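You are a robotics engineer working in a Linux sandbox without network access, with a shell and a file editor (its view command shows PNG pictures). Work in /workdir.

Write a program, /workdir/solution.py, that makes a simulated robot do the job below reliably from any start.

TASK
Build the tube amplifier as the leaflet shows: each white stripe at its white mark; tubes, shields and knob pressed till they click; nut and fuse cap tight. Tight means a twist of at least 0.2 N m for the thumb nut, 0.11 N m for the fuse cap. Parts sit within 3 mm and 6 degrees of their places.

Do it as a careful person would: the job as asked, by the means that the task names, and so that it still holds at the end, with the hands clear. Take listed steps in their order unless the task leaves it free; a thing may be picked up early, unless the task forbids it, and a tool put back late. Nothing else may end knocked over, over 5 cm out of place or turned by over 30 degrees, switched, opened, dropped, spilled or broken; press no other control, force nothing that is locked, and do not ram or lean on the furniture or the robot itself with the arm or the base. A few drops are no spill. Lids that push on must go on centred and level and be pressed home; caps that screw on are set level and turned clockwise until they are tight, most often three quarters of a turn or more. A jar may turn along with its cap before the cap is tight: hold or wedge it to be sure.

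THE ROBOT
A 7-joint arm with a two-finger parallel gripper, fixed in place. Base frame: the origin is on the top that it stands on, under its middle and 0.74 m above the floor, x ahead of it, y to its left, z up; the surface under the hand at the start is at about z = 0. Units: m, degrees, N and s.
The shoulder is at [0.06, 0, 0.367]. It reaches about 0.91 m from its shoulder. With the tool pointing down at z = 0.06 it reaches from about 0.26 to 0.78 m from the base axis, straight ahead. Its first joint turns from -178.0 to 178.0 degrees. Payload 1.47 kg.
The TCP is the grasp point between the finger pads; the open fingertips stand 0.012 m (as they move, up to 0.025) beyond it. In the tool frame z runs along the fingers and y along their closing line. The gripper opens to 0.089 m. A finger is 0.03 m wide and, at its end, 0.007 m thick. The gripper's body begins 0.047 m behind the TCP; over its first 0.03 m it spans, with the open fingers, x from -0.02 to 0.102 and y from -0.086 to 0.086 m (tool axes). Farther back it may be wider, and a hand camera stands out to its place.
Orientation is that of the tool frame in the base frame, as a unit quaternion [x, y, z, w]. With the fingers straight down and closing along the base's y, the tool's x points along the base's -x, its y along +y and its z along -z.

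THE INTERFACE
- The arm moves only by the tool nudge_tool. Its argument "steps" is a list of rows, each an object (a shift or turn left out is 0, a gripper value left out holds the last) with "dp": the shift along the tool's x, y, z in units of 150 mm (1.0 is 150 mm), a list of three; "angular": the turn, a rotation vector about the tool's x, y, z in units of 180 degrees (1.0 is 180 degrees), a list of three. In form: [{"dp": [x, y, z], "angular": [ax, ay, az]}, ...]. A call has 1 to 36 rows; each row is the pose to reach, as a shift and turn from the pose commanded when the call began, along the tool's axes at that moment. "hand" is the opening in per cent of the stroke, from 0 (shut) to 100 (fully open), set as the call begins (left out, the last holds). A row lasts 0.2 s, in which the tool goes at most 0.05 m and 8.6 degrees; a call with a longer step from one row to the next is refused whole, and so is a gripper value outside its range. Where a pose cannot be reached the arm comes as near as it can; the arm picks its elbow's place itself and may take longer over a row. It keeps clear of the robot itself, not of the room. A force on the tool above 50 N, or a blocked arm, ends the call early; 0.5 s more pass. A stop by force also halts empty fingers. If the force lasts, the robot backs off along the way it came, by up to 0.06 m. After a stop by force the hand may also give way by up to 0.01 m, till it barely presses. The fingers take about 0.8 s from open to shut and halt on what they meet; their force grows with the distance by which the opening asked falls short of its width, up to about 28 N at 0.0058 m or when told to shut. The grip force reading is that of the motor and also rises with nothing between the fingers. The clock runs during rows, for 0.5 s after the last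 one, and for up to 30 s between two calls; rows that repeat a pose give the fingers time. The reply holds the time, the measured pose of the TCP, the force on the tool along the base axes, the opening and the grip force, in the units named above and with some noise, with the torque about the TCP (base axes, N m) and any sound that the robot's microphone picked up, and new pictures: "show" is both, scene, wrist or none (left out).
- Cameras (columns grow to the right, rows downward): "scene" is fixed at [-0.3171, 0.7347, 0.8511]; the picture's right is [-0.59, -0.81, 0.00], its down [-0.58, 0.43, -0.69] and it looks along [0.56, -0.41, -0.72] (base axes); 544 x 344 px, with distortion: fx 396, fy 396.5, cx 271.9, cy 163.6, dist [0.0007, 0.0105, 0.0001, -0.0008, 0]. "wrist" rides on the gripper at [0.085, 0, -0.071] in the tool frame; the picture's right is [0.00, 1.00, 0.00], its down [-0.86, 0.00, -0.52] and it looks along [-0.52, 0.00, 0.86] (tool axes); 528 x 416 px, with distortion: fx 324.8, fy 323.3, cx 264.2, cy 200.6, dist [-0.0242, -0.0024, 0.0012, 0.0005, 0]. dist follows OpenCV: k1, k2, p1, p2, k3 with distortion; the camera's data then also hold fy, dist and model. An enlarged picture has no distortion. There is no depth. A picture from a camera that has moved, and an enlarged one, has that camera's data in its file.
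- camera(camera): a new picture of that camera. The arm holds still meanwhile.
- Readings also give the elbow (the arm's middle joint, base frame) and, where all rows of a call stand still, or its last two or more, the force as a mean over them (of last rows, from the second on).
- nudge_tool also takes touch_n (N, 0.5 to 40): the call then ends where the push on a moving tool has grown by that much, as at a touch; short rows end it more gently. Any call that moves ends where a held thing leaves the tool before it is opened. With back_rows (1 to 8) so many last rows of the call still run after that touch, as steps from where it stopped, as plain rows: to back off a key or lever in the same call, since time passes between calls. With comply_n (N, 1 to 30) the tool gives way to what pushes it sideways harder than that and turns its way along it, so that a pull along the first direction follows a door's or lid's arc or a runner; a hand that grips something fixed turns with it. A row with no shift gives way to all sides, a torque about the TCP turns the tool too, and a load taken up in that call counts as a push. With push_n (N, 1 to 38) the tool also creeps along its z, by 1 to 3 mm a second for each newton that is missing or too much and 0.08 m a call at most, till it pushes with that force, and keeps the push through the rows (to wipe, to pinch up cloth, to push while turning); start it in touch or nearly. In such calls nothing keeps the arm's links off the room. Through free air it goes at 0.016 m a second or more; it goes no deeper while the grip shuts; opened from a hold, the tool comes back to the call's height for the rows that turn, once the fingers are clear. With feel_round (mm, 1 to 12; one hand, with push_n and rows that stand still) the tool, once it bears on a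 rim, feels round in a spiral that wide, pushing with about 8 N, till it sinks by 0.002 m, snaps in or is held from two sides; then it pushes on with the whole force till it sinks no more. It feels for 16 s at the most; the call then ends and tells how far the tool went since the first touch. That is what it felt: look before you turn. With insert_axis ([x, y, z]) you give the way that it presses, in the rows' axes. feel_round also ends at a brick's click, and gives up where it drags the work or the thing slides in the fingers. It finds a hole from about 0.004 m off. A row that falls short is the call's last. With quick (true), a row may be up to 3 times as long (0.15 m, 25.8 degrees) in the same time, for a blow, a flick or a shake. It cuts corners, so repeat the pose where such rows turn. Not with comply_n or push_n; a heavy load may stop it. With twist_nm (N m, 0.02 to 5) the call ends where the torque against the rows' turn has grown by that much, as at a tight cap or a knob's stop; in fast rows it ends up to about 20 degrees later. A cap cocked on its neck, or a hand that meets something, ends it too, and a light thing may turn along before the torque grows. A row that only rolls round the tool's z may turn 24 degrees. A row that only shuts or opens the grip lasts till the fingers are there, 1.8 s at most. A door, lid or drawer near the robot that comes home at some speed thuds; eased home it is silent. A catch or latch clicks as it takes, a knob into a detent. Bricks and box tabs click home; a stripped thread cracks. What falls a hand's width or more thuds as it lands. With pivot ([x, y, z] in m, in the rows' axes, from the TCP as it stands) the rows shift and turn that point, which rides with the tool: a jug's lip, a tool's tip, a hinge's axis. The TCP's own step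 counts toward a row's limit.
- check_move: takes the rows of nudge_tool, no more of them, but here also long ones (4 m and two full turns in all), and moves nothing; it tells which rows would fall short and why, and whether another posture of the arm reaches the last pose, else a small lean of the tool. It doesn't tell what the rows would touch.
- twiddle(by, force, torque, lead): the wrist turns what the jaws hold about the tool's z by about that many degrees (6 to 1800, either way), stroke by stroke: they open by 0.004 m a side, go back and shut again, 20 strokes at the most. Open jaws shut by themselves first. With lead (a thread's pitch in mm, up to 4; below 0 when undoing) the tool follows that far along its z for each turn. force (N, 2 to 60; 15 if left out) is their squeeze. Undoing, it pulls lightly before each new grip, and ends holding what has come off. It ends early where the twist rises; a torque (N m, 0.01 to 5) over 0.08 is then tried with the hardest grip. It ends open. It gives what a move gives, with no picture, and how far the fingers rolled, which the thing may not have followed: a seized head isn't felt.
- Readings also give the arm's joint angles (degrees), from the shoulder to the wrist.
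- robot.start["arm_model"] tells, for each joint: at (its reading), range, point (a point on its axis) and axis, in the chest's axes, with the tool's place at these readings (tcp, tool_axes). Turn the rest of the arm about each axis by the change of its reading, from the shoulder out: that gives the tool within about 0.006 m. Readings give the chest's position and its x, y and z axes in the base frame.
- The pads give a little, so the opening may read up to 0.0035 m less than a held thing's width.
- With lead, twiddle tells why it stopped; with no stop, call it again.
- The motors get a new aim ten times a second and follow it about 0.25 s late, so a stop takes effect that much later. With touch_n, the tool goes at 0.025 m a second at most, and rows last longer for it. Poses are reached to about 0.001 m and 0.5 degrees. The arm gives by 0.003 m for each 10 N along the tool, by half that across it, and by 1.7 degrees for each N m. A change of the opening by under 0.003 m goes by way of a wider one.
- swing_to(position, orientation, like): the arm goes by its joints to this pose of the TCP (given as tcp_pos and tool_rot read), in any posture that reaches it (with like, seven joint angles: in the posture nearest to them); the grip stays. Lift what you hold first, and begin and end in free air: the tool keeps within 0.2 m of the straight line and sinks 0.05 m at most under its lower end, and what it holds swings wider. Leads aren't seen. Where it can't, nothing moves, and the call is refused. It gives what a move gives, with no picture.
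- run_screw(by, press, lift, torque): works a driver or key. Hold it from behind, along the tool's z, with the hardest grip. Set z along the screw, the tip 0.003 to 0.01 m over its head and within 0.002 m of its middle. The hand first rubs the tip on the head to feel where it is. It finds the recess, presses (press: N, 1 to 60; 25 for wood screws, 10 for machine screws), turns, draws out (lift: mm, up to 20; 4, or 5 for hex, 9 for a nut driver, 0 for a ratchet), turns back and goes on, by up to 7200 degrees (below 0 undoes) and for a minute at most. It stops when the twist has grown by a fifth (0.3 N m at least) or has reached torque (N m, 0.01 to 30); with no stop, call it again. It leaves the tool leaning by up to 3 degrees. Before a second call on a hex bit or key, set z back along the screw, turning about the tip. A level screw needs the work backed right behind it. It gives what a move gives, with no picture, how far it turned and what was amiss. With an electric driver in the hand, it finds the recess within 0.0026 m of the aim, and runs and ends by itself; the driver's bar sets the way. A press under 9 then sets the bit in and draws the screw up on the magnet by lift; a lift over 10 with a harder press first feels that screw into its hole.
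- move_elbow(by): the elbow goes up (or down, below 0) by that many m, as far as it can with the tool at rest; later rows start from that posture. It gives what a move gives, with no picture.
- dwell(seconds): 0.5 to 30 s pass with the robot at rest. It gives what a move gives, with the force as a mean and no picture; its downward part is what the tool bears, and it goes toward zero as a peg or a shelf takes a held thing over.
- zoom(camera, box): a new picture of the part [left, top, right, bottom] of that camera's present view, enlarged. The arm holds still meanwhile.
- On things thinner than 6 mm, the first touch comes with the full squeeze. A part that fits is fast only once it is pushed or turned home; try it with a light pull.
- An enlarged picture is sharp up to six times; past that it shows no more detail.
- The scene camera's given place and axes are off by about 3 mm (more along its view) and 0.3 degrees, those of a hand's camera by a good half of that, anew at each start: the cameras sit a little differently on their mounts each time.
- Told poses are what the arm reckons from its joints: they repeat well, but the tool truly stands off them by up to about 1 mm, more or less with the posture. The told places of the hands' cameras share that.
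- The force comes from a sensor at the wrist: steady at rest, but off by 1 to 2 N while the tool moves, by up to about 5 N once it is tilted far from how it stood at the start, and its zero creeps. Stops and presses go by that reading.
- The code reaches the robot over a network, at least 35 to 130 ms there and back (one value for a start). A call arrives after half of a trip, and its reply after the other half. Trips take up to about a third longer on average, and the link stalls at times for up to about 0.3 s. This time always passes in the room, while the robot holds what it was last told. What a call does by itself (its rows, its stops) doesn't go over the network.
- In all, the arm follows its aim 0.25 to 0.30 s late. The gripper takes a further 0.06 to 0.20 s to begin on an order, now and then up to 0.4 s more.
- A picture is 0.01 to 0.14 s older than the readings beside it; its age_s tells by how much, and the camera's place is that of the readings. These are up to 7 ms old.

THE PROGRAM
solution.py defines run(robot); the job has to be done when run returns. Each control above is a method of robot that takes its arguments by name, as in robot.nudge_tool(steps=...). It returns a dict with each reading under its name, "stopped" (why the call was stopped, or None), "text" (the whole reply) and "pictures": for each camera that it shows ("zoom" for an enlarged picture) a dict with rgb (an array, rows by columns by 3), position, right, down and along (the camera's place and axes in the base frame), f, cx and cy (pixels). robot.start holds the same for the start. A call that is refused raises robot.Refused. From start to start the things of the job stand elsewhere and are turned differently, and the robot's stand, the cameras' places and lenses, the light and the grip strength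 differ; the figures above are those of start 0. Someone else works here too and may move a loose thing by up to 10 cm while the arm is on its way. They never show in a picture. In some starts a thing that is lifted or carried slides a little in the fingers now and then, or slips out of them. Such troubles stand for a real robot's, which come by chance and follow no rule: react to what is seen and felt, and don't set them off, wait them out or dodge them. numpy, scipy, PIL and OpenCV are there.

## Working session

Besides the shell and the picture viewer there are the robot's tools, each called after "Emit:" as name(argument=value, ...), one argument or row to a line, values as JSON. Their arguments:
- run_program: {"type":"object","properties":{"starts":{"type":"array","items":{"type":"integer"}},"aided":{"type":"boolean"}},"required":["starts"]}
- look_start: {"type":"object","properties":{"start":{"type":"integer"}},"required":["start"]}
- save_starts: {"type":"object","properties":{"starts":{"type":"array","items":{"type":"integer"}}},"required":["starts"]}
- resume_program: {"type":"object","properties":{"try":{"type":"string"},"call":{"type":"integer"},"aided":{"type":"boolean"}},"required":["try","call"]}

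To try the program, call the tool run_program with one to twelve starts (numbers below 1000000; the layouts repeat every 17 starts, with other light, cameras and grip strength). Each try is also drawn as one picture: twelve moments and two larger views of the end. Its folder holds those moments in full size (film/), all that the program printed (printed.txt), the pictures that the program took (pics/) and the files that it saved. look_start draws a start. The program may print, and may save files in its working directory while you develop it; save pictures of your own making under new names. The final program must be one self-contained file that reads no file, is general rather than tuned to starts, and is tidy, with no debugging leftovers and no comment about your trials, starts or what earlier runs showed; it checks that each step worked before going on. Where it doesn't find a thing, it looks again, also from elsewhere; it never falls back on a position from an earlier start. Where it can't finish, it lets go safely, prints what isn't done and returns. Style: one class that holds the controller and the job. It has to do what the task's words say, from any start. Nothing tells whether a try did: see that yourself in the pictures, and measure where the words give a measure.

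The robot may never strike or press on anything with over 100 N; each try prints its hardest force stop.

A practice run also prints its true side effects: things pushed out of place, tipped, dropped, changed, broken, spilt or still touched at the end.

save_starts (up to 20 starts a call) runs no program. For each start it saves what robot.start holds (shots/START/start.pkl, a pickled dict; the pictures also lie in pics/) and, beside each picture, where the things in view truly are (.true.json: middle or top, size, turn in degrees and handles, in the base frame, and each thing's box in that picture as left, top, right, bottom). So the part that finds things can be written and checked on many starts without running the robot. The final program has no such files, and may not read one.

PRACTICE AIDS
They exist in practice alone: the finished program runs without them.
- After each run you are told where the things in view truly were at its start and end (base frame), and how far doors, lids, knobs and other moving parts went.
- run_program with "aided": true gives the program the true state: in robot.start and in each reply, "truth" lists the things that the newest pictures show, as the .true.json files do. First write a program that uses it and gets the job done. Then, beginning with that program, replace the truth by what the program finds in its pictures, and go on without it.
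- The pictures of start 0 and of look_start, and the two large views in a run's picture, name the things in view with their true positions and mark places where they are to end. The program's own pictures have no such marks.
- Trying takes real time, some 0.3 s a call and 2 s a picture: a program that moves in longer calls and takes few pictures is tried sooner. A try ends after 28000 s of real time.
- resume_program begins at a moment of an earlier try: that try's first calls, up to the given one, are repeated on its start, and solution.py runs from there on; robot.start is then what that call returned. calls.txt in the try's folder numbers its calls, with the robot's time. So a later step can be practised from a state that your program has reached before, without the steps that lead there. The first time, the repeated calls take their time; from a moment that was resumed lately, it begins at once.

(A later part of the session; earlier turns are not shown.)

```bash
cd /workdir; sed -n 520,640p src/b_vision.py; sed -n 1,440p src/c_builder.py
```

```text
    """The best of many frames for a large thing that stands on the table, and its edge score."""
    frames = frames.reshape(-1, 4, 4)
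    edges, colours = match(form, frames, views, grain)
    frames, scores = refine(form, frames[np.argsort(-edges - .1 * colours)[:12]], views,
                            [grain, grain, 0, 0, 0, 1.5], (grain, grain / 2, .002))
    return frames[scores[0].argmax()], scores[0].max()


def find_chassis(views):
    """Search all round the robot for sockets, and fit the chassis to them."""
    ticks = np.arange(-.6, .6, .005)
    places = np.array([(x, y, 0) for x in ticks for y in ticks if .1 < np.hypot(x, y) < .6])
    sockets = np.array([thing.frame for thing in detect('socket', 'standing', places, views, 24)])
    mounts = np.array(PARTS['tall tube'].mounts + PARTS['short tube'].mounts)
    poses = turn('z', np.arange(0, 360, 3.))[:, None] @ shift(*-mounts.T)
    return best_fit(SHAPES['chassis'], sockets[:, None, None] @ poses, views, .004)


def follow_chassis(chassis, form, views):
    """Where the chassis stands now, close to where it stood or else farther off, and the score."""
    (frame,), ((score,), _) = refine(form, chassis[None], views, [.002, .002, 0, 0, 0, 1],
                                     (.002, .001, .0005))
    if score > .35:
        return frame, score
    ticks = np.arange(-.1, .101, .007)
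    places = shift(*np.meshgrid(ticks, ticks))[..., None, :, :]
    return best_fit(form, chassis @ places @ turn('z', np.arange(-24, 25, 3)), views, .004)


def find_leaflet(views, table):
    ticks = np.arange(-.2, .2, .01)
    places = shift(*np.meshgrid(ticks, .25 + ticks / 2))[..., None, :, :]
    return best_fit(SHAPES['leaflet'], table @ places @ turn('z', np.arange(-12, 13, 2)), views, .008)


def camera_correction(views, chassis):
    """How the hand camera truly sits on its mount, from views of the chassis at rest.

    Returns that as a frame in the camera's told axes, and the frame of the chassis.
    """
    rows = [np.c_[np.zeros((6, 2)), np.diag([1 / .003] * 3 + [1 / .003] * 3), np.zeros(6)]]
    spot, yaws = shift(-.05, 0, .06), []
    for view in views:
        if not sees(view, apply(chassis @ spot, [(-.04, 0, 0), (.04, 0, 0), (0, .04, 0)])).all():
            continue
        (frame,), (edges, _) = refine(SHAPES['chassis'], chassis[None], [view],
                                      [.004, .004, .002, 0, 0, 1], (.003, .0015, .0007, .0004))
        if edges > .5:
            seen, axes = (view.into @ frame @ spot)[:3, 3], view.into[:3, :3]
            weight = (np.eye(3) - .75 * np.outer(unit(seen), unit(seen))) / (.001 * seen[2])
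            rows.append(weight @ np.c_[axes[:, :2], -np.eye(3), np.cross(np.eye(3), seen),
                                       axes @ ((frame - chassis) @ spot)[:3, 3]])
            yaws.append(heading((inverse(chassis) @ frame)[:3, 0]))
    if len(yaws) < 3:
        raise RuntimeError('the chassis is not seen well enough')
    rows = np.vstack(rows)
    fit = np.linalg.lstsq(rows[:, :-1], rows[:, -1], rcond=None)[0]
    return (shift(*fit[2:5]) @ spin(fit[5:]),
            shift(*fit[:2]) @ chassis @ spot @ turn('z', np.median(yaws)) @ inverse(spot))


def wood_colour(view, table):
    """The colour that the camera gives to the table top."""
    ticks = np.arange(-.45, .45, .01)
    places = apply(table, [(x, y / 2, 0) for x in ticks for y in ticks])
    colours = sample(view.tone, project(view, places[sees(view, places)])[0])[:, :2]
    return np.median(colours[colours[:, 1] <= np.median(colours[:, 1])], 0)


def blocked(points, eye, solids):
    """Which points are hidden from the eye."""
    steps = np.geomspace(.002, .3, 36)[:, None, None]
    way = eye - points
    rays = points + np.minimum(steps, length(way)[:, None] - .03) * unit(way)
    hidden = np.zeros(len(points), bool)
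    for solid in solids:
        hidden |= (distance(rays, solid) < -.0005).any(0)
    return hidden


def find_table(views, chassis):
    """The frame of the table top, which carries the chassis near its middle."""
    step = .005
    ticks = np.arange(-120, 121) * step
    grid = np.stack([*np.meshgrid(ticks, ticks), np.zeros((len(ticks),) * 2)], -1)
    warmth = [blur(np.exp(view.tone[..., 2]) * (view.tone[..., 0] - 2 * view.tone[..., 1]), 1)
              for view in views]
    best = (-np.inf, None)
    for yaw in range(-36, 37):
        frame, profiles = chassis @ turn('z', yaw), np.zeros((2, len(ticks) - 4))
        for view, image in zip(views, warmth):
            top = sample(image, project(view, apply(frame, grid))[0], np.nan)
            for profile, part in zip(profiles, (top, top.T)):
                profile += np.nan_to_num(part[:, :-4] - part[:, 4:]).clip(-30, 30).sum(0)
        score, middle = 0, []
        for profile, size in zip(profiles, TABLE):
            span = round(size / step)
            centres = ticks[2:-2 - span] + size / 2
            fit = np.where(np.abs(centres) < .1, profile[span:] - profile[:-span], -np.inf)
            score += fit.max()
            middle.append(centres[fit.argmax()])
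        best = max(best, (score, frame @ shift(*middle)), key=lambda entry: entry[0])
    return best[1]


# ---------------------------------------------------------------- the controller and the job

class AmplifierBuilder:
    """Holds what is known of the table, drives the arm and works through the leaflet."""

    def __init__(self, robot):
        self.robot, self.troubles = robot, (RuntimeError, robot.Refused)
        self.chassis = self.table = self.leaflet = None
        self.loose, self.fitted, self.mistaken, self.out_of_reach = [], [], [], []
        self.held = self.plan = self.grip = None
        self.surveyed, self.clicked, self.tidy = False, False, True
        self.read(robot.start)
        picture = robot.start['pictures']['wrist']
        self.camera, self.wood = inverse(self.tool) @ told_frame(picture), WOOD
        self.lens = make_view(picture, self.camera, WOOD)

    # ------------------------------------------------------------ the arm

    def read(self, reply):
        self.reply = reply
        self.tool = shift(*reply['tcp_pos'])
        self.tool[:3, :3] = Rotation.from_quat(reply['tool_rot']).as_matrix()
        for sound in re.findall('snap|pop', ' '.join(re.findall('heard: .*', reply['text']))):
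            self.clicked = sound == 'snap'
        if self.held and reply['opening'] < .3 * PARTS[self.held.kind].width:
            self.forget(self.held)
            self.held, self.tidy = None, False
            raise RuntimeError('it slipped out of the fingers')

    @staticmethod
    def rows(origin, frames):
        return [{'dp': (step[:3, 3] / .15).tolist(),
                 'angular': (rotation_vector(step) / np.pi).tolist()}
                for step in inverse(origin) @ frames]

    @staticmethod
    def pace(path, stride, angle):
        """Frames along the path that lie at most a stride and an angle apart."""
        steps = inverse(path[:-1]) @ path[1:]
        effort = np.maximum(length(steps[:, :3, 3]) / stride,
                            np.degrees(length(rotation_vector(steps))) / angle) + 1e-9
        total = np.r_[0, np.cumsum(effort)]
        places = np.interp(np.linspace(0, total[-1], int(total[-1]) + 2)[1:], total,
                           np.arange(len(path)))
        index = np.minimum(places.astype(int), len(steps) - 1)
        share = (places - index)[:, None]
        return (path[index] @ shift(*(share * steps[index, :3, 3]).T)
                @ spin(share * rotation_vector(steps[index])))

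    def follow(self, path, stride=.04, angle=8, **options):
        """Move along a path that begins at the tool. Returns why it stopped, or None."""
        frames, origin = self.pace(np.asarray(path), stride, angle), path[0]
        for batch in np.array_split(frames, (len(frames) + 35) // 36):
            self.read(self.robot.nudge_tool(steps=self.rows(origin, batch), **options))
            origin = batch[-1]
            if self.reply['stopped']:
                return self.reply['stopped']
        return None

    def move(self, goal, stride=.03, **options):
        return self.follow([self.tool, goal], stride, **options)

    def fingers(self, opening):
        if opening > 0:
            self.held = None
        self.read(self.robot.nudge_tool(steps=[{}], hand=percent(opening)))

    def rise(self, height=.22):
        """Draw the hand straight up toward this height, as far as the pole by the elbow allows."""
        lifts = np.linspace(.02, max(height - self.tool[2, 3], .02), 12)
        path = moved(self.tool, lifts[:, None] * UP)
        free = np.cumprod(pole_gap(*arm_posture(path)[1]) > .02).sum()
        self.move(path[max(free - 1, 0)], .02)

    def ask(self, frames):
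        """What the arm says about going through these frames from where it is."""
        try:
            return self.robot.check_move(steps=self.rows(self.tool, frames))['text']
        except self.robot.Refused:
            return ''

    def can_follow(self, path):
        frames = self.pace(np.array([self.tool, *path]), .02, 8)
        chosen = np.linspace(0, len(frames) - 1, min(len(frames), 36)).round().astype(int)
        return 'would fall short' not in self.ask(frames[chosen])

    def has_posture(self, tool):
        answer = self.ask(tool[None])
        return 'would fall short' not in answer or 'another posture of the arm reaches' in answer

    def require_reach(self, tool):
        if not self.can_follow([tool]):
            self.out_of_reach.append(tool)
            raise RuntimeError('the arm does not reach there')

    def swing(self, tool, joints):
        """Go by the joints, which also brings the elbow back up. Returns False if refused."""
        try:
            self.read(self.robot.swing_to(
                position=tool[:3, 3].tolist(), like=joints.tolist(),
                orientation=Rotation.from_matrix(tool[:3, :3]).as_quat().tolist()))
        except self.robot.Refused:
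            return False
        if self.reply['stopped']:
            raise RuntimeError('the arm met something')
        return True

    def route(self, start, goal, spheres, carried=None):
        """The safest short way: up, a swing of the joints, and down. None where there is none."""
        solids = self.surroundings(carried, margin=.035)
        for _ in range(5):
            ends = risk(np.array([start, goal]), spheres, solids, 12).max()
            if np.isfinite(ends):
                break
            spheres = spheres - [0, 0, 0, .005]
        ends = min(ends, 40)
        best, inward = Record(cost=np.inf), unit((self.chassis[:3, 3] - SHOULDER) * [1, 1, 0])
        for (pull, swerve), rise, level in itertools.product(
                ((0, 0), (.5, 0), (1, 0), (0, .25), (0, .5)), (0, .04, .08, .13, .2), (1, 0)):
            effort = 5 * rise + .6 * pull + 3 * swerve + .1 * (1 - level)
            if effort >= best.cost:
                continue
            tops = []
            for end in (start, goal):
                outward = (end[:3, 3] - SHOULDER) * [1, 1, 0]
                aside = pull * (.38 * unit(outward) - outward) + swerve * (.38 * inward - outward)
                lift = rise + level * (max(start[2, 3], goal[2, 3]) - end[2, 3])
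                tops.append(moved(end, lift * UP + aside))
            joints = np.linspace(*map(joints_for, tops), 41)
            across = np.array([tops[0], *forward(joints[1:-1]), tops[1]])
            path = np.vstack([line(start, tops[0], 10), across, line(tops[1], goal, 10)])
            away = length(path[:, :3, 3] - start[:3, 3]) > .02
            away |= length(path[:, :3, 0] - start[:3, 0]) > .2
            wide = np.abs(joints[0] - joints[-1]).max() > 30
            cost = (effort + 2 * (wide and joints[:, 3].max() > 164)
                    + max(risk(path, spheres, solids, 12)[away].max(initial=0) - ends, 0))
            if cost < best.cost:
                best = Record(cost=cost, across=across, joints=joints, wide=wide)
        return best if np.isfinite(best.cost) else None

    def travel(self, goal, opening=None):
        """Go to a frame in free air, with the fingers set to `opening` on the way."""
        spheres = self.spheres() if opening is None else np.vstack([self.spheres(),
                                                                    hand_spheres(opening)])
        way = self.route(self.tool, goal, spheres, self.held)
        if way is None:
            raise RuntimeError('the way is not free')
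        options = {} if opening is None else {'hand': percent(opening)}
        rest = list(way.across)
        if way.wide or abs(self.reply['joint angles'][2]) > 20:
            if options or apart(self.tool, rest[0]) > .005:
                self.move(rest[0], .04, **options)
                options = {}
            chord = line(rest[0], rest[-1], 41)
            direct = length((way.across - chord)[:, :3, 3]).max() < .15
            for stage in (40, 20, 40) if direct else (20, 40):
                if rest and self.swing(way.across[stage], way.joints[stage]):
                    rest = list(way.across[stage + 1:])
        if rest or apart(self.tool, goal) > .005:
            self.follow([self.tool, *rest, goal], **options)
        if apart(self.tool, goal) > .015:
            self.out_of_reach.append(goal)
            raise RuntimeError('the arm did not get there')

    # ------------------------------------------------------------ the surroundings

    def surroundings(self, *without, margin=0.):
        """Everything that the arm has to keep clear of, by at least `margin` if it can."""
        solids = STAND + [solid_of(thing) for thing in self.loose + self.fitted
                          if not any(thing is other for other in without)]
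        solids += [prism(self.table, *TABLE, -.1, 0, margin=.002),
                   prism(self.table @ shift(x=TABLE[0] / 2 + .51), 1, 3, -1, 2, margin=.025),
                   prism(self.table @ shift(y=TABLE[1] / 2 + .51), 3, 1, -1, 2, margin=.025)]
        solids += chassis_solids(self.chassis) + mount_solids(self.chassis)
        if self.leaflet is not None:
            card = self.leaflet @ shift(y=-.094) @ turn('x', -28)
            solids += [prism(card @ shift(y=.01), .42, .02, 0, .3, margin=.02),
                       prism(self.leaflet, .42, .19, 0, .004, margin=.004)]
        return [changed(solid, margin=max(solid.margin, margin)) for solid in solids]

    def covers(self, point):
        """The solids that can hide a thing whose middle is at this point."""
        return [solid for solid in self.surroundings() if distance(point[None], solid)[0] > 0]

    def spheres(self):
        """The hand as it is now, with what it holds."""
        if self.held:
            return laden_spheres(PARTS[self.held.kind], self.grip)
        return hand_spheres(self.reply['opening'])

    # ------------------------------------------------------------ looking

    def picture(self, point=None, size=None):
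        """The hand camera's view: whole, or enlarged to show `size` round a point."""
        if point is None:
            picture = self.robot.camera(camera='wrist')['pictures']['wrist']
        else:
            lens = self.lens
            pixel, depth = project(lens, apply(inverse(self.tool), [point]))
            half = lens.size / 2 * np.clip(size / depth * lens.focal[0] / lens.size[1], 1 / 6, .99)
            centre = np.clip(pixel[0], half + .1, lens.size - half - .1)
            box = np.r_[centre - half, centre + half].tolist()
            picture = self.robot.zoom(camera='wrist', box=box)['pictures']['zoom']
        view = make_view(picture, self.tool @ self.camera, self.wood)
        if not self.held:
            mask_hand(view, self.tool, self.reply['opening'])
        return view

    def scene_picture(self):
        picture = self.robot.camera(camera='scene')['pictures']['scene']
        return make_view(picture, told_frame(picture), WOOD)

    def close_up(self, part):
        """An enlarged view of the part, without what other things hide."""
        spec = PARTS[part.kind]
        view = self.picture(middle(part), .7 * np.hypot(spec.height, span(spec)) + .045)
        return mask_solids(view, self.covers(middle(part)))

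    def look_at(self, point, reach, slants=(22, 32), side=None, spread=40):
        """Bring the hand camera to a free place from which it sees the point.

        The camera stands `reach` away, toward the heading `side` where one is given.
        """
        yaw, slant, lean = map(np.ravel, np.meshgrid(np.arange(0, 360, 15.), slants,
                                                     (-36, -24, -12, 0, 12, 25, 40)))
        outward = turn('z', heading(point - SHOULDER))
        tools = outward @ turn('y', -lean) @ inverse(outward) @ turn('z', yaw) @ turn('x', 180)
        eyes = point + reach * (turn('z', yaw) @ turn('y', slant))[:, :3, 2]
        tools = moved(tools, eyes - (tools @ self.camera)[:, :3, 3])
        right, down, along = unit(apply(inverse(tools @ self.camera), [point])[:, 0]).T
        off_axis, by_fingers = np.degrees(np.arccos(along)), down > np.where(abs(right) < .18, .29, .04)
        cost = risk(tools, hand_spheres(LOOKING), self.surroundings(margin=.03))
        cost += (off_axis / 20) ** 2 + (lean / 40) ** 2
        cost += np.degrees(length(rotation_vector(inverse(self.tool) @ tools))) / 120
        cost[(off_axis > 26) | by_fingers | (elbow_behind(tools) > .09)] = np.inf
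        if side is not None:
            cost += 3 * (wrap(yaw - side) / spread) ** 2
        covers, attempts = self.covers(point), 0
        for index in np.argsort(cost)[:min(np.isfinite(cost).sum(), 60)]:
            if blocked(point[None], eyes[index], covers)[0] or self.is_banned(tools[index]):
                continue
            try:
                self.travel(tools[index], LOOKING)
                return True
            except RuntimeError:
                attempts += 1
                if attempts == 4:
                    break
        return False

    def sweep(self, places, reach):
        """Views from above that together show each of the places twice, as far as that can be."""
        cells = np.unique(np.round(places / .04), axis=0) * .04 + .02 * UP
        gaps, views, wanted = length(cells[:, None] - cells), [], np.full(len(cells), 2.)
        while wanted.sum() > .04 * len(cells) and len(views) < min(3 + len(cells) / 20, 14):
            worth = (gaps < .4 * reach) @ wanted / (1 + length(cells - self.tool[:3, 3]))
            aim = np.argmax(worth * (wanted > 0))
            side = None if wanted[aim] > 1 else heading(self.tool[:3, 0]) + 90
            if self.look_at(cells[aim], reach, (8, 16, 24, 36), side, 120):
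                views.append(self.picture())
                wanted -= sees(mask_solids(views[-1], self.surroundings()), cells)
            wanted = np.maximum(wanted - .5 * (gaps[aim] < .07), 0)
        return views

    # ------------------------------------------------------------ finding things

    def survey(self):
        """Find the chassis, the table and the leaflet, true up the hand camera, and take stock."""
        views = [self.scene_picture()]
        self.rise(.4)
        self.chassis, score = find_chassis(views)
        if score < .4:
            self.chassis, score = find_chassis([self.scene_picture(), self.picture()])
        home = turn('z', heading(self.chassis[:3, 3] - SHOULDER)) @ shift(.36, 0, .4)
        home = moved(home @ turn('x', 180), SHOULDER * [1, 1, 0])
        if not self.swing(home, joints_for(home)):
            self.move(home)
        views += [self.scene_picture(), self.picture()]
        self.chassis, score = follow_chassis(self.chassis, SHAPES['chassis'], views[2:])
        if score < .4:
            self.chassis, score = find_chassis(views[1:])
        self.table = find_table(views, self.chassis)
        self.wood = wood_colour(views[2], self.table)
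        self.leaflet, _ = find_leaflet(views[1:], self.table)
        close = self.chassis_views()
        places = self.resting_places()
        robot = apply(inverse(self.table), [SHOULDER])[0]
        ahead = apply(inverse(self.table), places)[:, 1] > robot[1] - .08
        places = places[ahead & (places[:, 2] < .005)]
        views = self.sweep(places, .36)
        correction, self.chassis = camera_correction(close + views, self.chassis)
        self.camera = self.camera @ correction
        views = [changed(view, frame=view.frame @ correction, into=inverse(view.frame @ correction))
                 for view in views]
        self.take_stock(views, places, .65)

    def chassis_views(self):
        """Close views of the deck from three sides."""
        spot, views = apply(self.chassis, [(-.05, 0, .063)])[0], []
        for side in (-110, 0, 110):
            if self.look_at(spot, .21, (25,), heading(spot - SHOULDER) + side):
                views += [self.picture(spot, .16), self.picture()]
        return views

    def check_chassis(self, views):
        """Note where the views show the chassis. Returns how far that lies from where it was."""
        solids = STAND + chassis_solids(self.chassis)[1:] + [solid_of(part) for part in self.fitted]
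        if self.held:
            solids.append(solid_of(changed(self.held, frame=self.tool @ self.grip)))
        form = chassis_shape([part.mount for part in self.fitted])
        before = self.chassis
        frame, score = follow_chassis(before, form, [mask_solids(view, solids) for view in views])
        if score > .45:
            for part in self.fitted:
                part.frame = frame @ inverse(before) @ part.frame
            self.chassis = frame
        return apart(before, self.chassis)

    def resting_places(self, centre=SHOULDER, radius=.8):
        """A fine grid of the places round a centre on which something can lie within reach."""
        x, y = np.meshgrid(*(np.arange(-size / 2 + .012, size / 2 - .01, .004) for size in TABLE))
        places = apply(self.table, np.c_[x.ravel(), y.ravel(), 0 * x.ravel()])
        places = places[(length((places - centre)[:, :2]) < radius)
                        & (length((places - SHOULDER)[:, :2]) < .8)
                        & (distance(places + .08 * UP, UNDER_STAND) > 0)]
        x, y, _ = np.abs(apply(inverse(self.leaflet) , places) - [0, .2, 0]).T
        places = places[(x > .21) | (y > .29)]
        racks = [solid_of(thing) for thing in self.loose if thing.kind in RACKS]
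        for solid in racks + chassis_solids(self.chassis)[:1]:
            places[distance(places + .005 * UP, solid) < 0, 2] = 2 * solid.half[2]
        return places

    def missing(self):
        """The kinds of which not all things are known."""
        known = [thing.kind for thing in self.loose + self.fitted]
        return [kind for kind, spec in THINGS.items()
                if known.count(kind) < (len(spec.mounts) if kind in PARTS else 1)]

    def forget(self, thing):
        self.loose = [other for other in self.loose if other is not thing]

    def holes(self, kind):
        """The places in the known racks where a part of this kind can stand."""
        return np.array([apply(rack.frame, [(*hole, spec.floor)])[0] for name, spec in RACKS.items()
                         for rack in self.loose if rack.kind == name and kind in spec.kinds
                         for hole in spec.holes]).reshape(-1, 3)

    def has_room(self, thing):
        """Whether the thing can be there without running into what is known already."""
        spec = THINGS[thing.kind]
        core = apply(thing.frame, np.outer([.5, .7, .85] if is_upright(thing.frame) else
                                           [.2, .4, .6, .8], spec.height * UP))
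        room = min(distance(core, solid).min() for solid in self.surroundings())
        return room > min(spec.width, spec.height) / 4

    def take_stock(self, views, places, least):
        """Add the missing things that the views show with at least this likeness."""
        def worth(thing):
            doubted = sum(other.kind == thing.kind and apart(other.frame, thing.frame) < .008
                          for other in self.mistaken)
            return likeness(thing) - .2 * doubted

        for group in (RACKS, PARTS):
            masked, found = [mask_solids(view, self.surroundings()) for view in views], []
            for kind in [kind for kind in self.missing() if kind in group]:
                for pose in poses_of(kind, self.tidy):
                    found += [changed(thing, fallen=not self.tidy)
                              for thing in detect(kind, pose, places, masked, 8)]
                if len(self.holes(kind)):
                    found += detect(kind, 'standing', self.holes(kind), masked, 4)
            for thing in sorted(found, key=worth, reverse=True):
                if thing.kind in self.missing() and worth(thing) > least and self.has_room(thing):
                    self.loose.append(thing)
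            del masked

    def search(self, centre):
        """Look round a place, and ever farther from it, until all things are known again."""
        for radius, reach, least in ((.13, .28, .75), (.3, .33, .7), (1.5, .36, .58)):
            self.tidy &= radius < 1
            places = self.resting_places(centre, radius)
            views = self.sweep(places, reach) if len(places) else []
            for thing in self.loose:
                masked = [mask_solids(view, self.surroundings(thing)) for view in views]
                top = middle(thing) + THINGS[thing.kind].height / 3 * UP
                if (length((top - centre)[:2]) < radius and any(sees(view, [top])[0] for view in masked)
                        and likeness(settle(thing, masked)) < .7):
                    self.forget(thing)
            if views:
                self.take_stock(views, self.resting_places(centre, radius + .03), least)
            if not self.missing():
                return

    def measure(self, part):
        """Find the part's frame from several sides. Returns whether it is there."""
        views, side = [], None
        for attempt in range(5):
            tube = 'tube' in part.kind and is_upright(part.frame)
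            slants = (35, 45) if tube or part.fallen and part.kind == 'cover' else (22, 32)
            if self.look_at(middle(part), .22 if tube else .19, slants, side):
                views.append(self.close_up(part))
            side = heading(self.tool[:3, 0]) + (120 if part.fallen else 130)
            if len(views) < (1 if attempt == 4 else 3 if part.fallen else 2):
                continue
            fit = find_pose(part, views) if part.fallen else settle(part, views)
            if likeness(fit) < .75 and len(views) > 1:
                fit = find_lean(fit, views)
            if likeness(fit) < .5:
                return False
            part.frame = fit.frame
            if not (hasattr(PARTS[part.kind], 'mark') and is_upright(part.frame)):
                return True
            yaw, contrast = find_stripe(part, views)
            if contrast > .45:
                part.frame = part.frame @ turn('z', yaw)
                return True
        return False

    def doubt(self, part):
        """The part is not where it seemed to be."""
        self.forget(part)
        self.mistaken.append(part)

    def inspect(self, part):
        """Measure the part from close by. Where it is not there, search and return False."""
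        if self.measure(part):
            return True
        self.doubt(part)
        self.search(middle(part))
        return False

    def locate(self, kind):
        """A loose part of this kind, measured from close by. None where no search finds one."""
        def priority(part):
            deck = chassis_solids(self.chassis)[0]
            return distance(middle(part)[None] * [1, 1, 0], deck)[0] < .02, is_upright(part.frame)

        searches = 2
        for _ in range(8):
```

```bash
cd /workdir; sed -n 440,1020p src/c_builder.py
```

```text
        for _ in range(8):
            parts = [thing for thing in self.loose if thing.kind == kind]
            if parts and self.inspect(part := max(parts, key=priority)):
                return part
            if not parts and searches:
                searches -= 1
                self.search(self.tool[:3, 3])
        return None

    def check_place(self, part):
        """From over the part: note where it is, and return whether it has stayed there."""
        fit = settle(part, [self.close_up(part)])
        if fit.scores[0] < .15 or apart(fit.frame, part.frame) > .005:
            return False
        part.frame = fit.frame
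        return True

    def check_grip(self):
        """Note how the held part sits between the pads."""
        part = changed(self.held, frame=self.tool @ self.grip)
        view = self.picture(middle(part), .8 * PARTS[part.kind].height + .04)
        self.grip = find_grip(part.kind, self.tool, self.grip, view)

    def seat_error(self, part):
        """How far the mounted part is turned from its mark. None where it is not seen in place."""
        front, error = heading(-self.chassis[:3, 1]), None
        sides = front + np.array([0, 0, 25, -25, 180] if 'tube' in part.kind else [70, -70, 180, 0])
        for attempt, side in enumerate(sides):
            if self.look_at(middle(part), .2, (16, 22) if attempt % 2 else (25, 35, 45),
                            side if attempt or 'tube' in part.kind else None):
                self.check_chassis([self.picture()])
                seated, yaw = judge_seat(part, self.close_up(part))
                if seated and yaw is not None:
                    return yaw
                error = 0 if seated else error
        return error

    # ------------------------------------------------------------ planning grasps

    def is_banned(self, tool):
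        return any(length(moved(tool, (other - tool)[2, 3] * UP)[:3] - other[:3]).max() < .25
                   and length((tool - other)[:2, 3]) < .02 for other in self.out_of_reach)

    def taking_costs(self, part, solids):
        spec = PARTS[part.kind]
        yaws, grasps, costs = grasp_options(spec, part.frame, part.floor)
        return yaws, grasps, station_risk(part.frame @ grasps, spec, solids, costs=costs)

    def plans(self, part, targets, mounting, sequels):
        """Ways to take the part to one of the target frames, the best first.

        `sequels` tells what it costs to go on from each of the targets.
        """
        spec, solids = PARTS[part.kind], self.surroundings(part)
        yaws, grasps, taking = self.taking_costs(part, solids)
        first = taking.argmin(0)
        grasps = turn('z', yaws[:, None] - yaws[first]) @ grasps[first, np.arange(len(first))]
        if abs(part.frame[2, 2]) < .7 or not mounting and is_upright(targets[0]):
            taking = np.where(yaws[:, None] == yaws[first], taking, np.inf)
        tools, hand = targets[0] @ grasps, hand_spheres(spec.width + PLAY)
        useful = (tools[..., 2, 2] < .02) & (np.abs(tools[..., 2, 1]) < .3)
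        useful &= (apply(tools, hand[:, :3])[..., 2] - hand[:, 3]).min(-1) > .002
        order = np.argsort(np.where(useful.any(0), taking.min(0), np.inf))
        styles = order[np.unique(grasps[0, order, 2, :3].round(2) + 2, True, axis=0)[1]]
        grasps, taking, useful = grasps[:, styles], taking[:, styles], useful[:, styles]
        repeat = spec.repeat if mounting else 0
        rise = spec.mouth - spec.home + .06 if mounting else HOVER
        useful &= np.isfinite(taking if repeat == 360 else taking.min(0))
        placing = np.array([station_risk(target @ grasps, spec, solids, rise, np.where(useful, 0, np.inf))
                            + sequel for target, sequel in zip(targets, sequels)])
        if mounting and hasattr(spec, 'tight'):
            placing += stroke_cost(placing[0])
        fits = (yaws[:, None] - yaws) % (repeat or 10) == 0
        costs = np.where(fits[..., None], taking[:, None] + placing[:, None], np.inf)
        while np.isfinite(costs.min()):
            which, first, second, style = np.unravel_index(costs.argmin(), costs.shape)
            yield Record(grasp=grasps[first, style], rise=rise, cost=costs.min(), mounting=mounting,
                         turn=turn('z', yaws[second] - yaws[first]), target=targets[which])
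            alike = [np.abs(wrap(yaws - yaws[index])) < 25 for index in (first, second)]
            costs[which, alike[0][:, None] & alike[1], style] = np.inf

    def choose(self, part, targets, limit=np.inf, mounting=False, sequels=itertools.repeat(0)):
        """The best plan that the arm can follow from where it is, or None."""
        spec = PARTS[part.kind]
        for plan in itertools.islice(self.plans(part, targets, mounting, sequels), 25):
            if plan.cost > limit:
                break
            take, place = part.frame @ plan.grasp, plan.target @ plan.turn @ plan.grasp
            over = take @ shift(z=-HOVER), moved(place, plan.rise * UP)
            if (not self.is_banned(take) and not self.is_banned(place)
                    and self.route(self.tool, over[0], hand_spheres(span(spec) + PLAY))
                    and self.route(moved(take, HOVER * UP), over[1],
                                   laden_spheres(spec, inverse(plan.grasp)), part)
                    and self.has_posture(take) and self.has_posture(place)):
                return plan
        return None

    def free_spots(self, part, count):
        """Roomy places on the table, where the hand can also lean to either side."""
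        ticks, solids = np.arange(-.4, .41, .04), self.surroundings(part)
        spots = apply(self.table, [[x, .8 * y, 0] for x in ticks for y in ticks])
        room = np.min([distance(spots + height * UP, solid) for solid in solids
                       if solid.margin > .002 for height in (.003, .08)], 0)
        tools = (shift(*(spots + .04 * UP).T) @ turn('z', heading(spots - SHOULDER) + 90))[:, None]
        tools = tools @ turn('z', [0, 0, 180, 180]) @ turn('y', [140, 220] * 2)
        leaning = risk(tools, hand_spheres(LOOKING), solids).reshape(-1, 2, 2).min(1).clip(max=20)
        radius = length((spots - SHOULDER)[:, :2])
        worth = np.minimum(room, .11) - np.maximum(np.abs(radius - .42) - .1, 0) / 2
        worth = np.where(worth > .045, worth - .004 * leaning.sum(1) + 1, worth)
        chosen = []
        while len(chosen) < count and (worth.max() > .5 or not chosen):
            chosen.append(spots[worth.argmax()])
            worth[length(spots - chosen[-1]) < .09] = -1
        return chosen

    # ------------------------------------------------------------ taking and putting down

    def take(self, part, plan):
        """Pick the part up. Returns False, with an empty hand, where it has moved meanwhile."""
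        spec = PARTS[part.kind]
        width = span(spec, plan.grasp)
        self.travel(part.frame @ plan.grasp @ shift(z=-HOVER), width + PLAY)
        if not self.check_place(part):
            return False
        take = part.frame @ plan.grasp
        overlap = spec.height - spec.tips if is_upright(part.frame) else max(width, spec.height / 2)
        if not self.grasp(take, width, overlap, part.kind == 'fuse' and not is_upright(part.frame)):
            self.doubt(part)
            raise RuntimeError('the fingers did not close on it')
        self.held, self.plan, self.grip = part, plan, inverse(self.tool) @ part.frame
        self.grip[1, 3] -= apply(self.grip, [inverse(self.grip)[:3, 3] * UP])[0, 1]
        self.lift(part)
        return True

    def lift(self, part):
        """Raise the held part: a little up, aside where something is overhead, and on up."""
        paths, costs, up = [], [], way_out(self.tool)
        for first, aside, angle in itertools.product((.02, .003), (0, .015, .025, .035),
                                                     range(0, 360, 30)):
            step = aside * turn('z', angle)[:3, 0]
            paths.append([first * up, *(step + np.linspace(first, HOVER, 6)[:, None] * up)])
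            costs.append(600 * aside + 10 * (first < .02))
        paths = moved(self.tool, np.array(paths))
        solids = [solid for solid in self.surroundings(part)
                  if distance((self.tool @ self.grip)[None, :3, 3] + .003 * UP, solid)[0] > 0]
        path = paths[np.argmin(risk(paths, self.spheres(), solids, 12).clip(max=50).sum(1) + costs)]
        self.follow([self.tool, *path[:3]], .008)
        self.move(path[-1])

    def grasp(self, tool, width, overlap, flat=False):
        """Come down round a thing and shut the fingers. Returns whether they hold it.

        A flat thing is taken with the fingertips just over what it lies on.
        """
        over = self.tool
        self.require_reach(tool)
        self.move(moved(tool, (overlap + .015) * unit((over - tool)[:3, 3])))
        if self.move(tool, .005, touch_n=5) and apart(self.tool, tool) > .003:
            raise RuntimeError('the fingers met something')
        if flat:
            self.move(moved(self.tool, -.004 * UP), .001, touch_n=3)
            self.move(moved(self.tool, .0006 * UP))
        self.fingers(0)
        if max(width - .0055, .002) < self.reply['opening'] < width + .003:
            return True
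        self.fingers(width + PLAY)
        self.move(over, .02)
        return False

    def let_go(self):
        """Open the fingers and draw them up and away."""
        self.fingers(self.reply['opening'] + PLAY)
        self.move(moved(self.tool, .07 * way_out(self.tool)), .02)

    def standing_places(self, part):
        """Where the part can be stood: a tall tube topples unless it stands in the holder."""
        if part.kind != 'tall tube':
            return [shift(*spot) for spot in self.free_spots(part, 5)]
        others = [solid_of(thing) for thing in self.loose if thing.kind in PARTS and thing is not part]
        return [shift(*hole) for hole in self.holes(part.kind)
                if all(distance(hole[None] + .02 * UP, solid)[0] > .02 for solid in others)]

    def lying_places(self, part):
        """Where the part can be laid, and what it then costs to stand it up."""
        solids, rest = self.surroundings(part), resting_frames(part.kind, 'lying')[0]
        rest = moved(rest, middle(changed(part, frame=rest)) * [-1, -1, 0])
        frames = [shift(*spot) @ turn('z', heading(spot - SHOULDER) + angle) @ rest
                  for spot in self.free_spots(part, 4) for angle in (-110, -70, 70, 110, 180)]
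        sequels = []
        for frame in frames:
            _, grasps, costs = grasp_options(PARTS[part.kind], frame)
            costs[(grasps[..., 2, 2] > -.5) | (np.abs((frame @ grasps)[..., 2, 1]) > .1)] = np.inf
            costs[costs > costs.min() + 1] = np.inf
            sequels.append(station_risk(frame @ grasps, PARTS[part.kind], solids, costs=costs).min())
        return moved(np.array(frames), (.007 if part.fallen else 0) * UP), np.array(sequels) - min(*sequels, 9)

    def put_down(self, target, floor):
        """Set the held part down at this frame, on a flat place or in a hole of its rack."""
        part = self.held
        rack = next((RACKS[thing.kind] for thing in self.loose if thing.kind in RACKS
                     and distance(target[None, :3, 3] + .002 * UP, solid_of(thing))[0] < 0), None)
        self.travel(moved(target, HOVER * UP) @ inverse(self.grip))
        self.check_grip()
        if rack:
            self.find_hole(target, rack.height - rack.floor)
        else:
            rest = target @ inverse(self.grip)
            self.require_reach(rest)
            self.move(moved(rest, .016 * UP))
            self.move(moved(rest, .005 * UP))
            self.move(moved(self.tool, -.017 * UP), .0015, touch_n=2.5)
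        part.frame = moved(self.tool @ self.grip, -self.height_over(target) * UP)
        part.floor = floor
        self.let_go()

    def put_back(self):
        """Set the held part down as it was taken: on its old place, or else on a free spot."""
        part = self.held
        under = np.r_[middle(part)[:2], part.floor]
        for spot in [under, *self.free_spots(part, 3)]:
            try:
                return self.put_down(moved(part.frame, spot - under), spot[2])
            except RuntimeError:
                if not self.held:
                    raise
                self.rise()
        raise RuntimeError('it cannot be put down')

    def set_aside(self, part, limit=np.inf):
        """Stand the part on a free spot, or else lay it there in a handier way."""
        stood = self.standing_places(part)
        plan = stood and self.choose(part, stood, limit)
        if not plan and not is_upright(part.frame):
            laid, sequels = self.lying_places(part)
            plan = self.choose(part, laid, limit, sequels=sequels)
        if plan and self.take(part, plan):
            self.put_down(plan.target @ plan.turn, plan.target[2, 3] * is_upright(plan.target))
        return bool(plan)

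    def make_room(self, part):
        """Set aside the neighbour that is most in the way. Returns whether there was one."""
        def cost_without(thing):
            return self.taking_costs(part, self.surroundings(part, thing))[2].min()

        near = [thing for thing in self.loose if thing is not part and thing.kind in PARTS
                and length(middle(thing) - middle(part)) < .13]
        worst = min(near, key=cost_without, default=None)
        if worst is None or not cost_without(worst) + 3 < cost_without(None):
            return False
        return not self.inspect(worst) or self.set_aside(worst)

    def draw_clear(self, part):
        """Press on the part with shut fingers and draw it away from what it rests against.

        Returns whether that could be done.
        """
        spec, solids, stroke = PARTS[part.kind], self.surroundings(part), .028
        under = np.r_[middle(part)[:2], part.floor - .003]
        ways, outline = turn('z', np.arange(0, 360, 15.)), apply(part.frame, hull(spec))
        steps = np.array([0, .25, 1])[:, None, None] * stroke * ways[:, :3, 0]
        room, support = np.full((3, len(ways)), .04), False
        for solid in solids:
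            if distance(under[None], solid)[0] < 0:
                support |= distance(under + 1.5 * steps[2], solid) < 0
            else:
                room = np.minimum(room, distance(outline + steps[:, :, None], solid).min(-1))
        gain = np.where(support & (room[1] > room[0] - .001), room[2] - room[0], 0)
        rolls = abs(part.frame[2, 2]) < .7 and not hasattr(spec, 'depth')
        yaws, aheads = map(np.ravel, np.meshgrid(*(((0, 180), (-.005, 0)) if rolls else
                                                   ((0, 90, 180, 270), (0, .005, .01)))))
        tools = (shift(*under[:2], outline[:, 2].max() + fingertip(0)) @ ways[:, None] @ shift(aheads)
                 @ turn('z', yaws) @ turn('x', 180))
        ends = moved(tools, steps[2][:, None])
        costs = risk(np.array([tools, ends, moved(tools, .04 * UP)]), hand_spheres(0), solids).max(0)
        costs += 300 * aheads + np.where(gain > .008, -600 * gain, np.inf)[:, None]
        best = np.unravel_index(costs.argmin(), costs.shape)
        if not np.isfinite(costs[best]):
            return False
        self.travel(moved(tools[best], HOVER * UP), 0)
        self.require_reach(tools[best])
        self.move(moved(tools[best], .008 * UP))
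        self.move(moved(tools[best], -.008 * UP), .002, touch_n=3)
        self.move(moved(self.tool, steps[2, best[0]]), .003, push_n=5)
        self.move(moved(self.tool, HOVER * UP), .02)
        part.frame, part.fallen = moved(part.frame, steps[2, best[0]] / 2), True
        return True

    # ------------------------------------------------------------ mounting

    def height_over(self, target):
        """How far the held part's foot is above the target."""
        return (self.tool @ self.grip)[2, 3] - target[2, 3]

    def approach(self, target, mouth):
        """Bring the held part down close over the opening, which lies `mouth` above the target."""
        home = target @ inverse(self.grip)
        self.require_reach(home)
        self.move(moved(home, (mouth + .016) * UP))
        self.move(moved(home, (mouth + .007) * UP), touch_n=6)

    def lower(self, target, mouth):
        """Lower the held part, upright from `mouth` on, until it is at the target or touches."""
        home, self.clicked = target @ inverse(self.grip), False
        self.follow([self.tool, moved(home, (mouth + .002) * UP), moved(home, -.002 * UP)],
                    .002 if mouth < .03 else .004, touch_n=4)

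    def find_hole(self, target, mouth):
        """Stand the held part in a hole of a rack. That is light, so it is only tapped."""
        self.approach(target, mouth)
        for attempt in range(16):
            place = moved(target, .0008 * attempt ** .5 * turn('z', 137.5 * attempt)[:3, 0])
            if attempt:
                self.move(moved(place, (mouth + .004) * UP) @ inverse(self.grip))
            self.lower(place, mouth)
            if self.height_over(target) < .005:
                return
        raise RuntimeError('it does not go into the rack')

    def press_home(self, target, mouth):
        """Lower the held part, feeling for the opening, until it clicks or else is deep enough."""
        spec = PARTS[self.held.kind]
        self.lower(target, mouth)
        for push in (8, 12, 16, None):
            if self.height_over(target) < spec.slack if hasattr(spec, 'slack') else self.clicked:
                return
            if push:
                self.read(self.robot.nudge_tool(steps=[{}] * 3, push_n=push, feel_round=3,
                                                insert_axis=(-UP @ self.tool[:3, :3]).tolist()))
        raise RuntimeError('it does not go in')

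    def unplug(self, part, error):
        """Take a seated part that is turned by `error`, draw it up a little and turn it back."""
        spec, target = PARTS[part.kind], part.frame
        part.frame = target @ turn('z', error)
        tools = target @ turn('z', error * np.array([[.5, -.5], [1, 0], [0, -1]])) @ self.plan.grasp
        costs = station_risk(tools, spec, self.surroundings(part), self.plan.rise).max(1)
        if abs(error) > 30 or not np.isfinite(costs.min()):
            raise RuntimeError('its stripe is off the mark')
        tool = tools[costs.argmin(), 0]
        self.travel(moved(tool, self.plan.rise * UP), spec.width + PLAY)
        if not self.grasp(tool, spec.width, spec.height - spec.tips):
            raise RuntimeError('the fingers did not close on it')
        self.held, self.grip = part, inverse(self.tool) @ part.frame
        self.move(moved(self.tool, .0065 * UP), .002)
        if self.clicked:
            raise RuntimeError('it does not come loose')
        self.move(moved(target, .0065 * UP) @ inverse(self.grip), angle=4)

    def free_turn(self, part, axis, depth, sense):
        """How far the hand can go round the axis from where it is, down to `depth` lower."""
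        yaws = sense * np.arange(0, 361, 5.)
        tools = axis @ turn('z', yaws) @ inverse(axis) @ self.tool
        costs = risk(np.array([tools, moved(tools, -depth * UP)]),
                     hand_spheres(PARTS[part.kind].width + .008), self.surroundings(part)).max(0)
        last = np.argmax(np.r_[costs[1:] > max(5, costs[0] + 1), True])
        while last > 2 and not self.can_follow(moved(tools[:last + 1], -depth * UP)):
            last -= 2
        return yaws[last]

    def roll(self, pivot, degrees, **options):
        """Turn the hand about the upright line through a point that rides with the tool."""
        angles = np.linspace(0, degrees, int(abs(degrees) / 8.4) + 2)[1:]
        steps = [{'angular': (UP @ self.tool[:3, :3] * angle / 180).tolist()} for angle in angles]
        self.read(self.robot.nudge_tool(steps=steps, pivot=pivot.tolist(), **options))
        return self.reply['stopped']

    def resists_a_pull(self):
        before = self.reply['contact_force'][2]
        self.move(moved(self.tool, .002 * UP))
        pull = before - self.reply['contact_force'][2]
        self.move(moved(self.tool, -.001 * UP))
        return pull > 3

    def twist(self, pivot):
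        """The clockwise torque of the hand about the upright line through the pivot."""
        lever = apply(self.tool, [pivot])[0] - self.tool[:3, 3]
        return self.reply['moment'][2] - np.cross(lever, self.reply['contact_force'])[2]

    def tighten(self, pivot, torque):
        """Turn on in small steps, toward well over this torque. Returns the greatest one felt."""
        felt = 0
        for step in range(12):
            self.roll(pivot, -1.5)
            felt = max(felt, self.twist(pivot))
            if felt > 1.1 * torque + .02 or step > 1 and felt < .5 * torque:
                break
        return felt

    def screw(self, part, target):
        """Turn the held nut or cap clockwise, stroke by stroke. Returns whether it got tight."""
        spec = PARTS[part.kind]
        axis, depth = shift(*(self.tool @ self.grip)[:2, 3]), max(self.height_over(target), .001)
        hand = inverse(axis) @ self.tool
        pivot = apply(inverse(hand), [hand[2, 3] * UP])[0]
        ahead, behind = (self.free_turn(part, axis, depth, sense) for sense in (-1, 1))
        start, turned, share = 0., 0., np.linspace(0, 1, 60)
        while turned < 360 * (depth / spec.pitch + 3):
            stroke = min(start - ahead, 290)
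            stopped = self.roll(pivot, -stroke, comply_n=2, twist_nm=1.2 * spec.tight + .03)
            now = heading((self.tool @ inverse(hand))[:3, 0])
            stroke = (start - now + 10) % 360 - 10
            # Weak fingers slide at little more than the torque that is asked for.
            if ((stopped or self.twist(pivot) > .6 * spec.tight)
                    and self.tighten(pivot, spec.tight) >= (.9 if stopped else 1) * spec.tight):
                return True
            if not turned and not self.resists_a_pull():
                raise RuntimeError('it does not catch the thread')
            turned += stroke
            centre = apply(self.tool, [pivot])[0]
            axis = moved(axis, .3 * (centre - axis[:3, 3]) * [1, 1, 0])
            self.fingers(spec.width + .008)
            angles = start - stroke + share * (behind - start + stroke)
            lower = shift(z=-min(turned / 360 * spec.pitch, depth))
            self.follow([self.tool, *(axis @ lower @ turn('z', angles[1:]) @ hand)],
                        angle=20, quick=True)
            start = behind
            self.fingers(0)
            if abs(self.reply['opening'] - spec.width) > .004:
                self.let_go()
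                raise RuntimeError('it has come off its thread')
        return False

    def fetch(self, kind, mount):
        """Get a part into the hand, in a grip with which it can be mounted.

        Returns False where there is no such part to be found.
        """
        part = None
        for limit in (15, 15, 15, 22, 22, 22, 40, 40, np.inf, np.inf, np.inf):
            part = part or self.locate(kind)
            if not part:
                return False
            if is_upright(part.frame):
                plan = self.choose(part, [mount_frame(self.chassis, PARTS[kind], mount)], limit, True)
                if plan and self.take(part, plan):
                    return True
                shifted = plan or self.make_room(part) or self.set_aside(part, limit)
            else:
                shifted = self.set_aside(part, limit) or self.make_room(part)
            if shifted or limit > 15 and part.fallen and self.draw_clear(part):
                part = None
        if part and part.fallen:
            self.doubt(part)
        raise RuntimeError('there is no way to take it')

    def mount(self, mount):
        """Bring the held part to its mount and press or screw it home. Returns whether it holds."""
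        part, spec, plan = self.held, PARTS[self.held.kind], self.plan
        target = mount_frame(self.chassis, spec, mount) @ plan.turn
        self.travel(moved(target, plan.rise * UP) @ inverse(self.grip))
        self.check_grip()
        if self.check_chassis([self.picture()]) > .006:
            raise RuntimeError('the chassis has moved')
        target = mount_frame(self.chassis, spec, mount) @ plan.turn
        self.approach(target, spec.mouth - spec.home)
        self.press_home(target, spec.mouth - spec.home)
        if hasattr(spec, 'tight'):
            tight = self.screw(part, target)
            return self.leave(part, target, mount) is not None and tight
        for allowed in (3.5, 3.5, 4.5, 5.5):
            error = self.leave(part, target, mount)
            if error is not None and abs(error) < allowed and (self.clicked or hasattr(spec, 'slack')):
                return True
            part = self.fitted.pop()
            self.loose.append(part)
            if error is None or allowed > 5:
                break
            target = part.frame
            self.unplug(part, error)
            self.press_home(target, .003)
        raise RuntimeError('it is not seen to sit in its place')

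    def leave(self, part, target, mount):
        """Let go of the mounted part and look at it. Returns its seat error."""
        self.let_go()
        self.forget(part)
        self.fitted.append(changed(part, frame=target, floor=target[2, 3], fallen=False, mount=mount))
        return self.seat_error(self.fitted[-1])

    # ------------------------------------------------------------ the job

    def draw_chassis_out(self):
        """Where the stand leaves the hand no room, draw the chassis a little away from it."""
        def swung(angle):
            return self.chassis @ shift(-.125) @ turn('z', angle) @ shift(.125)

        def in_the_way(angle):
            before, after = (chassis_solids(frame)[0] for frame in (self.chassis, swung(angle)))
            gaps = [[distance(middle(thing)[None], body)[0] for body in (before, after)]
                    for thing in self.loose]
            return [thing for thing, (first, last) in zip(self.loose, gaps)
                    if last < min(first - .003, .045 if thing.kind != 'holder' else .07)]

        angles = np.arange(0, 12, 2.2)
        costs = [mounting_cost(swung(angle)) + .5 * angle + 5 * (angle > 0)
                 + 3 * len(in_the_way(angle)) for angle in angles]
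        angle = angles[np.argmin(costs)]
        if angle == 0:
            return
        for thing in in_the_way(angle):
            if thing.kind in PARTS and self.inspect(thing):
                self.set_aside(thing)
        frames = np.array([swung(share * angle) for share in (0, .5, 1)]) @ shift(*STUD)
        _, grasps, costs = grasp_options(TRANSFORMER, frames[0])
        solids = [solid for solid in self.surroundings() if not hasattr(solid, 'transformer')]
        costs = sum(station_risk(frame @ grasps, TRANSFORMER, solids, HOVER, costs)
                    for frame in frames)
        if not np.isfinite(costs.min()):
            return
        tools = frames @ grasps[np.unravel_index(costs.argmin(), costs.shape)]
        width = span(TRANSFORMER, inverse(tools[0]) @ frames[0])
        self.travel(moved(tools[0], HOVER * UP), width + PLAY)
        if not self.grasp(tools[0], width, .04):
            raise RuntimeError('the fingers did not close on the transformer')
        self.follow([tools[0], *moved(tools, .003 * UP)], .003)
        self.move(moved(self.tool, (tools[-1] - self.tool)[2, 3] * UP))
        self.let_go()
        self.chassis = swung(angle)
        self.check_chassis(self.chassis_views())

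    def recover(self, keep):
        """After trouble: rise, put back what is held unless it is to be kept, and look round."""
        centre = self.tool[:3, 3]
        self.rise()
        if self.held and not (keep and self.plan.mounting):
            self.put_back()
        if self.surveyed and not self.held:
            self.check_chassis(self.chassis_views()[1::2])
            self.search(centre)

    def persist(self, name, step, *arguments):
        """Run a step, and run it again after each trouble. Returns whether it is done."""
        for attempt in range(6):
            try:
                if attempt:
                    self.recover(keep=attempt % 2 == 1)
                return step(*arguments)
            except self.troubles as trouble:
                print(f'{name}: {trouble}')
        return False

    def prepare(self):
        """Learn where everything is and make room for the hand."""
        if not self.surveyed:
            self.survey()
            self.surveyed = True
        if self.missing():
            self.search(self.chassis[:3, 3])
        self.draw_chassis_out()

    def fit(self, kind, mount):
        """Do one step of the leaflet. Returns whether it is done."""
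        return bool(self.held or self.fetch(kind, mount)) and self.mount(mount)

    def withdraw(self):
        """Put down what is still held, and draw the hand clear."""
        with contextlib.suppress(*self.troubles):
            if self.held:
                self.rise()
                self.put_back()
        with contextlib.suppress(*self.troubles):
            if self.held:
                self.move(moved(self.tool, -self.tool[2, 3] * UP), .004, touch_n=3)
                self.let_go()
        self.rise()

    def build(self):
        steps = [(kind, mount) for kind, spec in PARTS.items() for mount in spec.mounts]
        self.persist('survey', self.prepare)
        while self.surveyed and steps and self.persist(steps[0][0], self.fit, *steps[0]):
            steps.pop(0)
        self.withdraw()
        print('Not done: ' + ', '.join(kind for kind, _ in steps) if steps else 'All done.')


def run(robot):
    AmplifierBuilder(robot).build()
```

```bash
cd /workdir; cat dev/t11.py; cat dev/st.py; ls shots | tr '\n' ' '; ls runs 2>/dev/null | tail -20; ls
```

```text
from st import *
import time
P=run_pics('033_start151')
ims=[]
for p in P[:3]:
    v=make_view(picture(p),told_frame(p['pic']),WOOD); 
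    t=time.time(); f,s=find_chassis([v]); print(p['n'],p['camera'],f[:3,3],heading(f[:3,0]),s,time.time()-t)
    ims.append(overlay(S,v,SHAPES['chassis'],f))
mont(ims)
import sys; sys.path[:0]=['/workdir','/workdir/dev']
import solution as S
from solution import *
from data import *
from mont import mont
np.set_printoptions(precision=3,suppress=True,linewidth=200)
def builder(p):
    b=AmplifierBuilder.__new__(AmplifierBuilder); vars(b).update(mistaken=[],out_of_reach=[],held=None,grip=None,tidy=True,tool=p['tool'],reply={'opening':p['opening'],'joint angles':p['q']}); vars(b).update(pickle.loads(p['state']))
    if p['held']: b.held=[t for t in b.loose if t.kind==p['held']][0]; b.grip=p['grip']
    return b
def at(P,n): return [p for p in P if p['n']==n][0]
0 1 10 11 12 13 14 15 16 2 29 3 4 46 5 6 63 7 8 9 027_start127
028_start132
031_start136
031_start137
031_start138
031_start139
031_start140
031_start141
031_start142
031_start143
032_start136
032_start138
033_start144
033_start145
033_start146
033_start147
033_start148
033_start149
033_start150
033_start151
__pycache__
dev
pics
runs
shots
solution.py
src
start0
```

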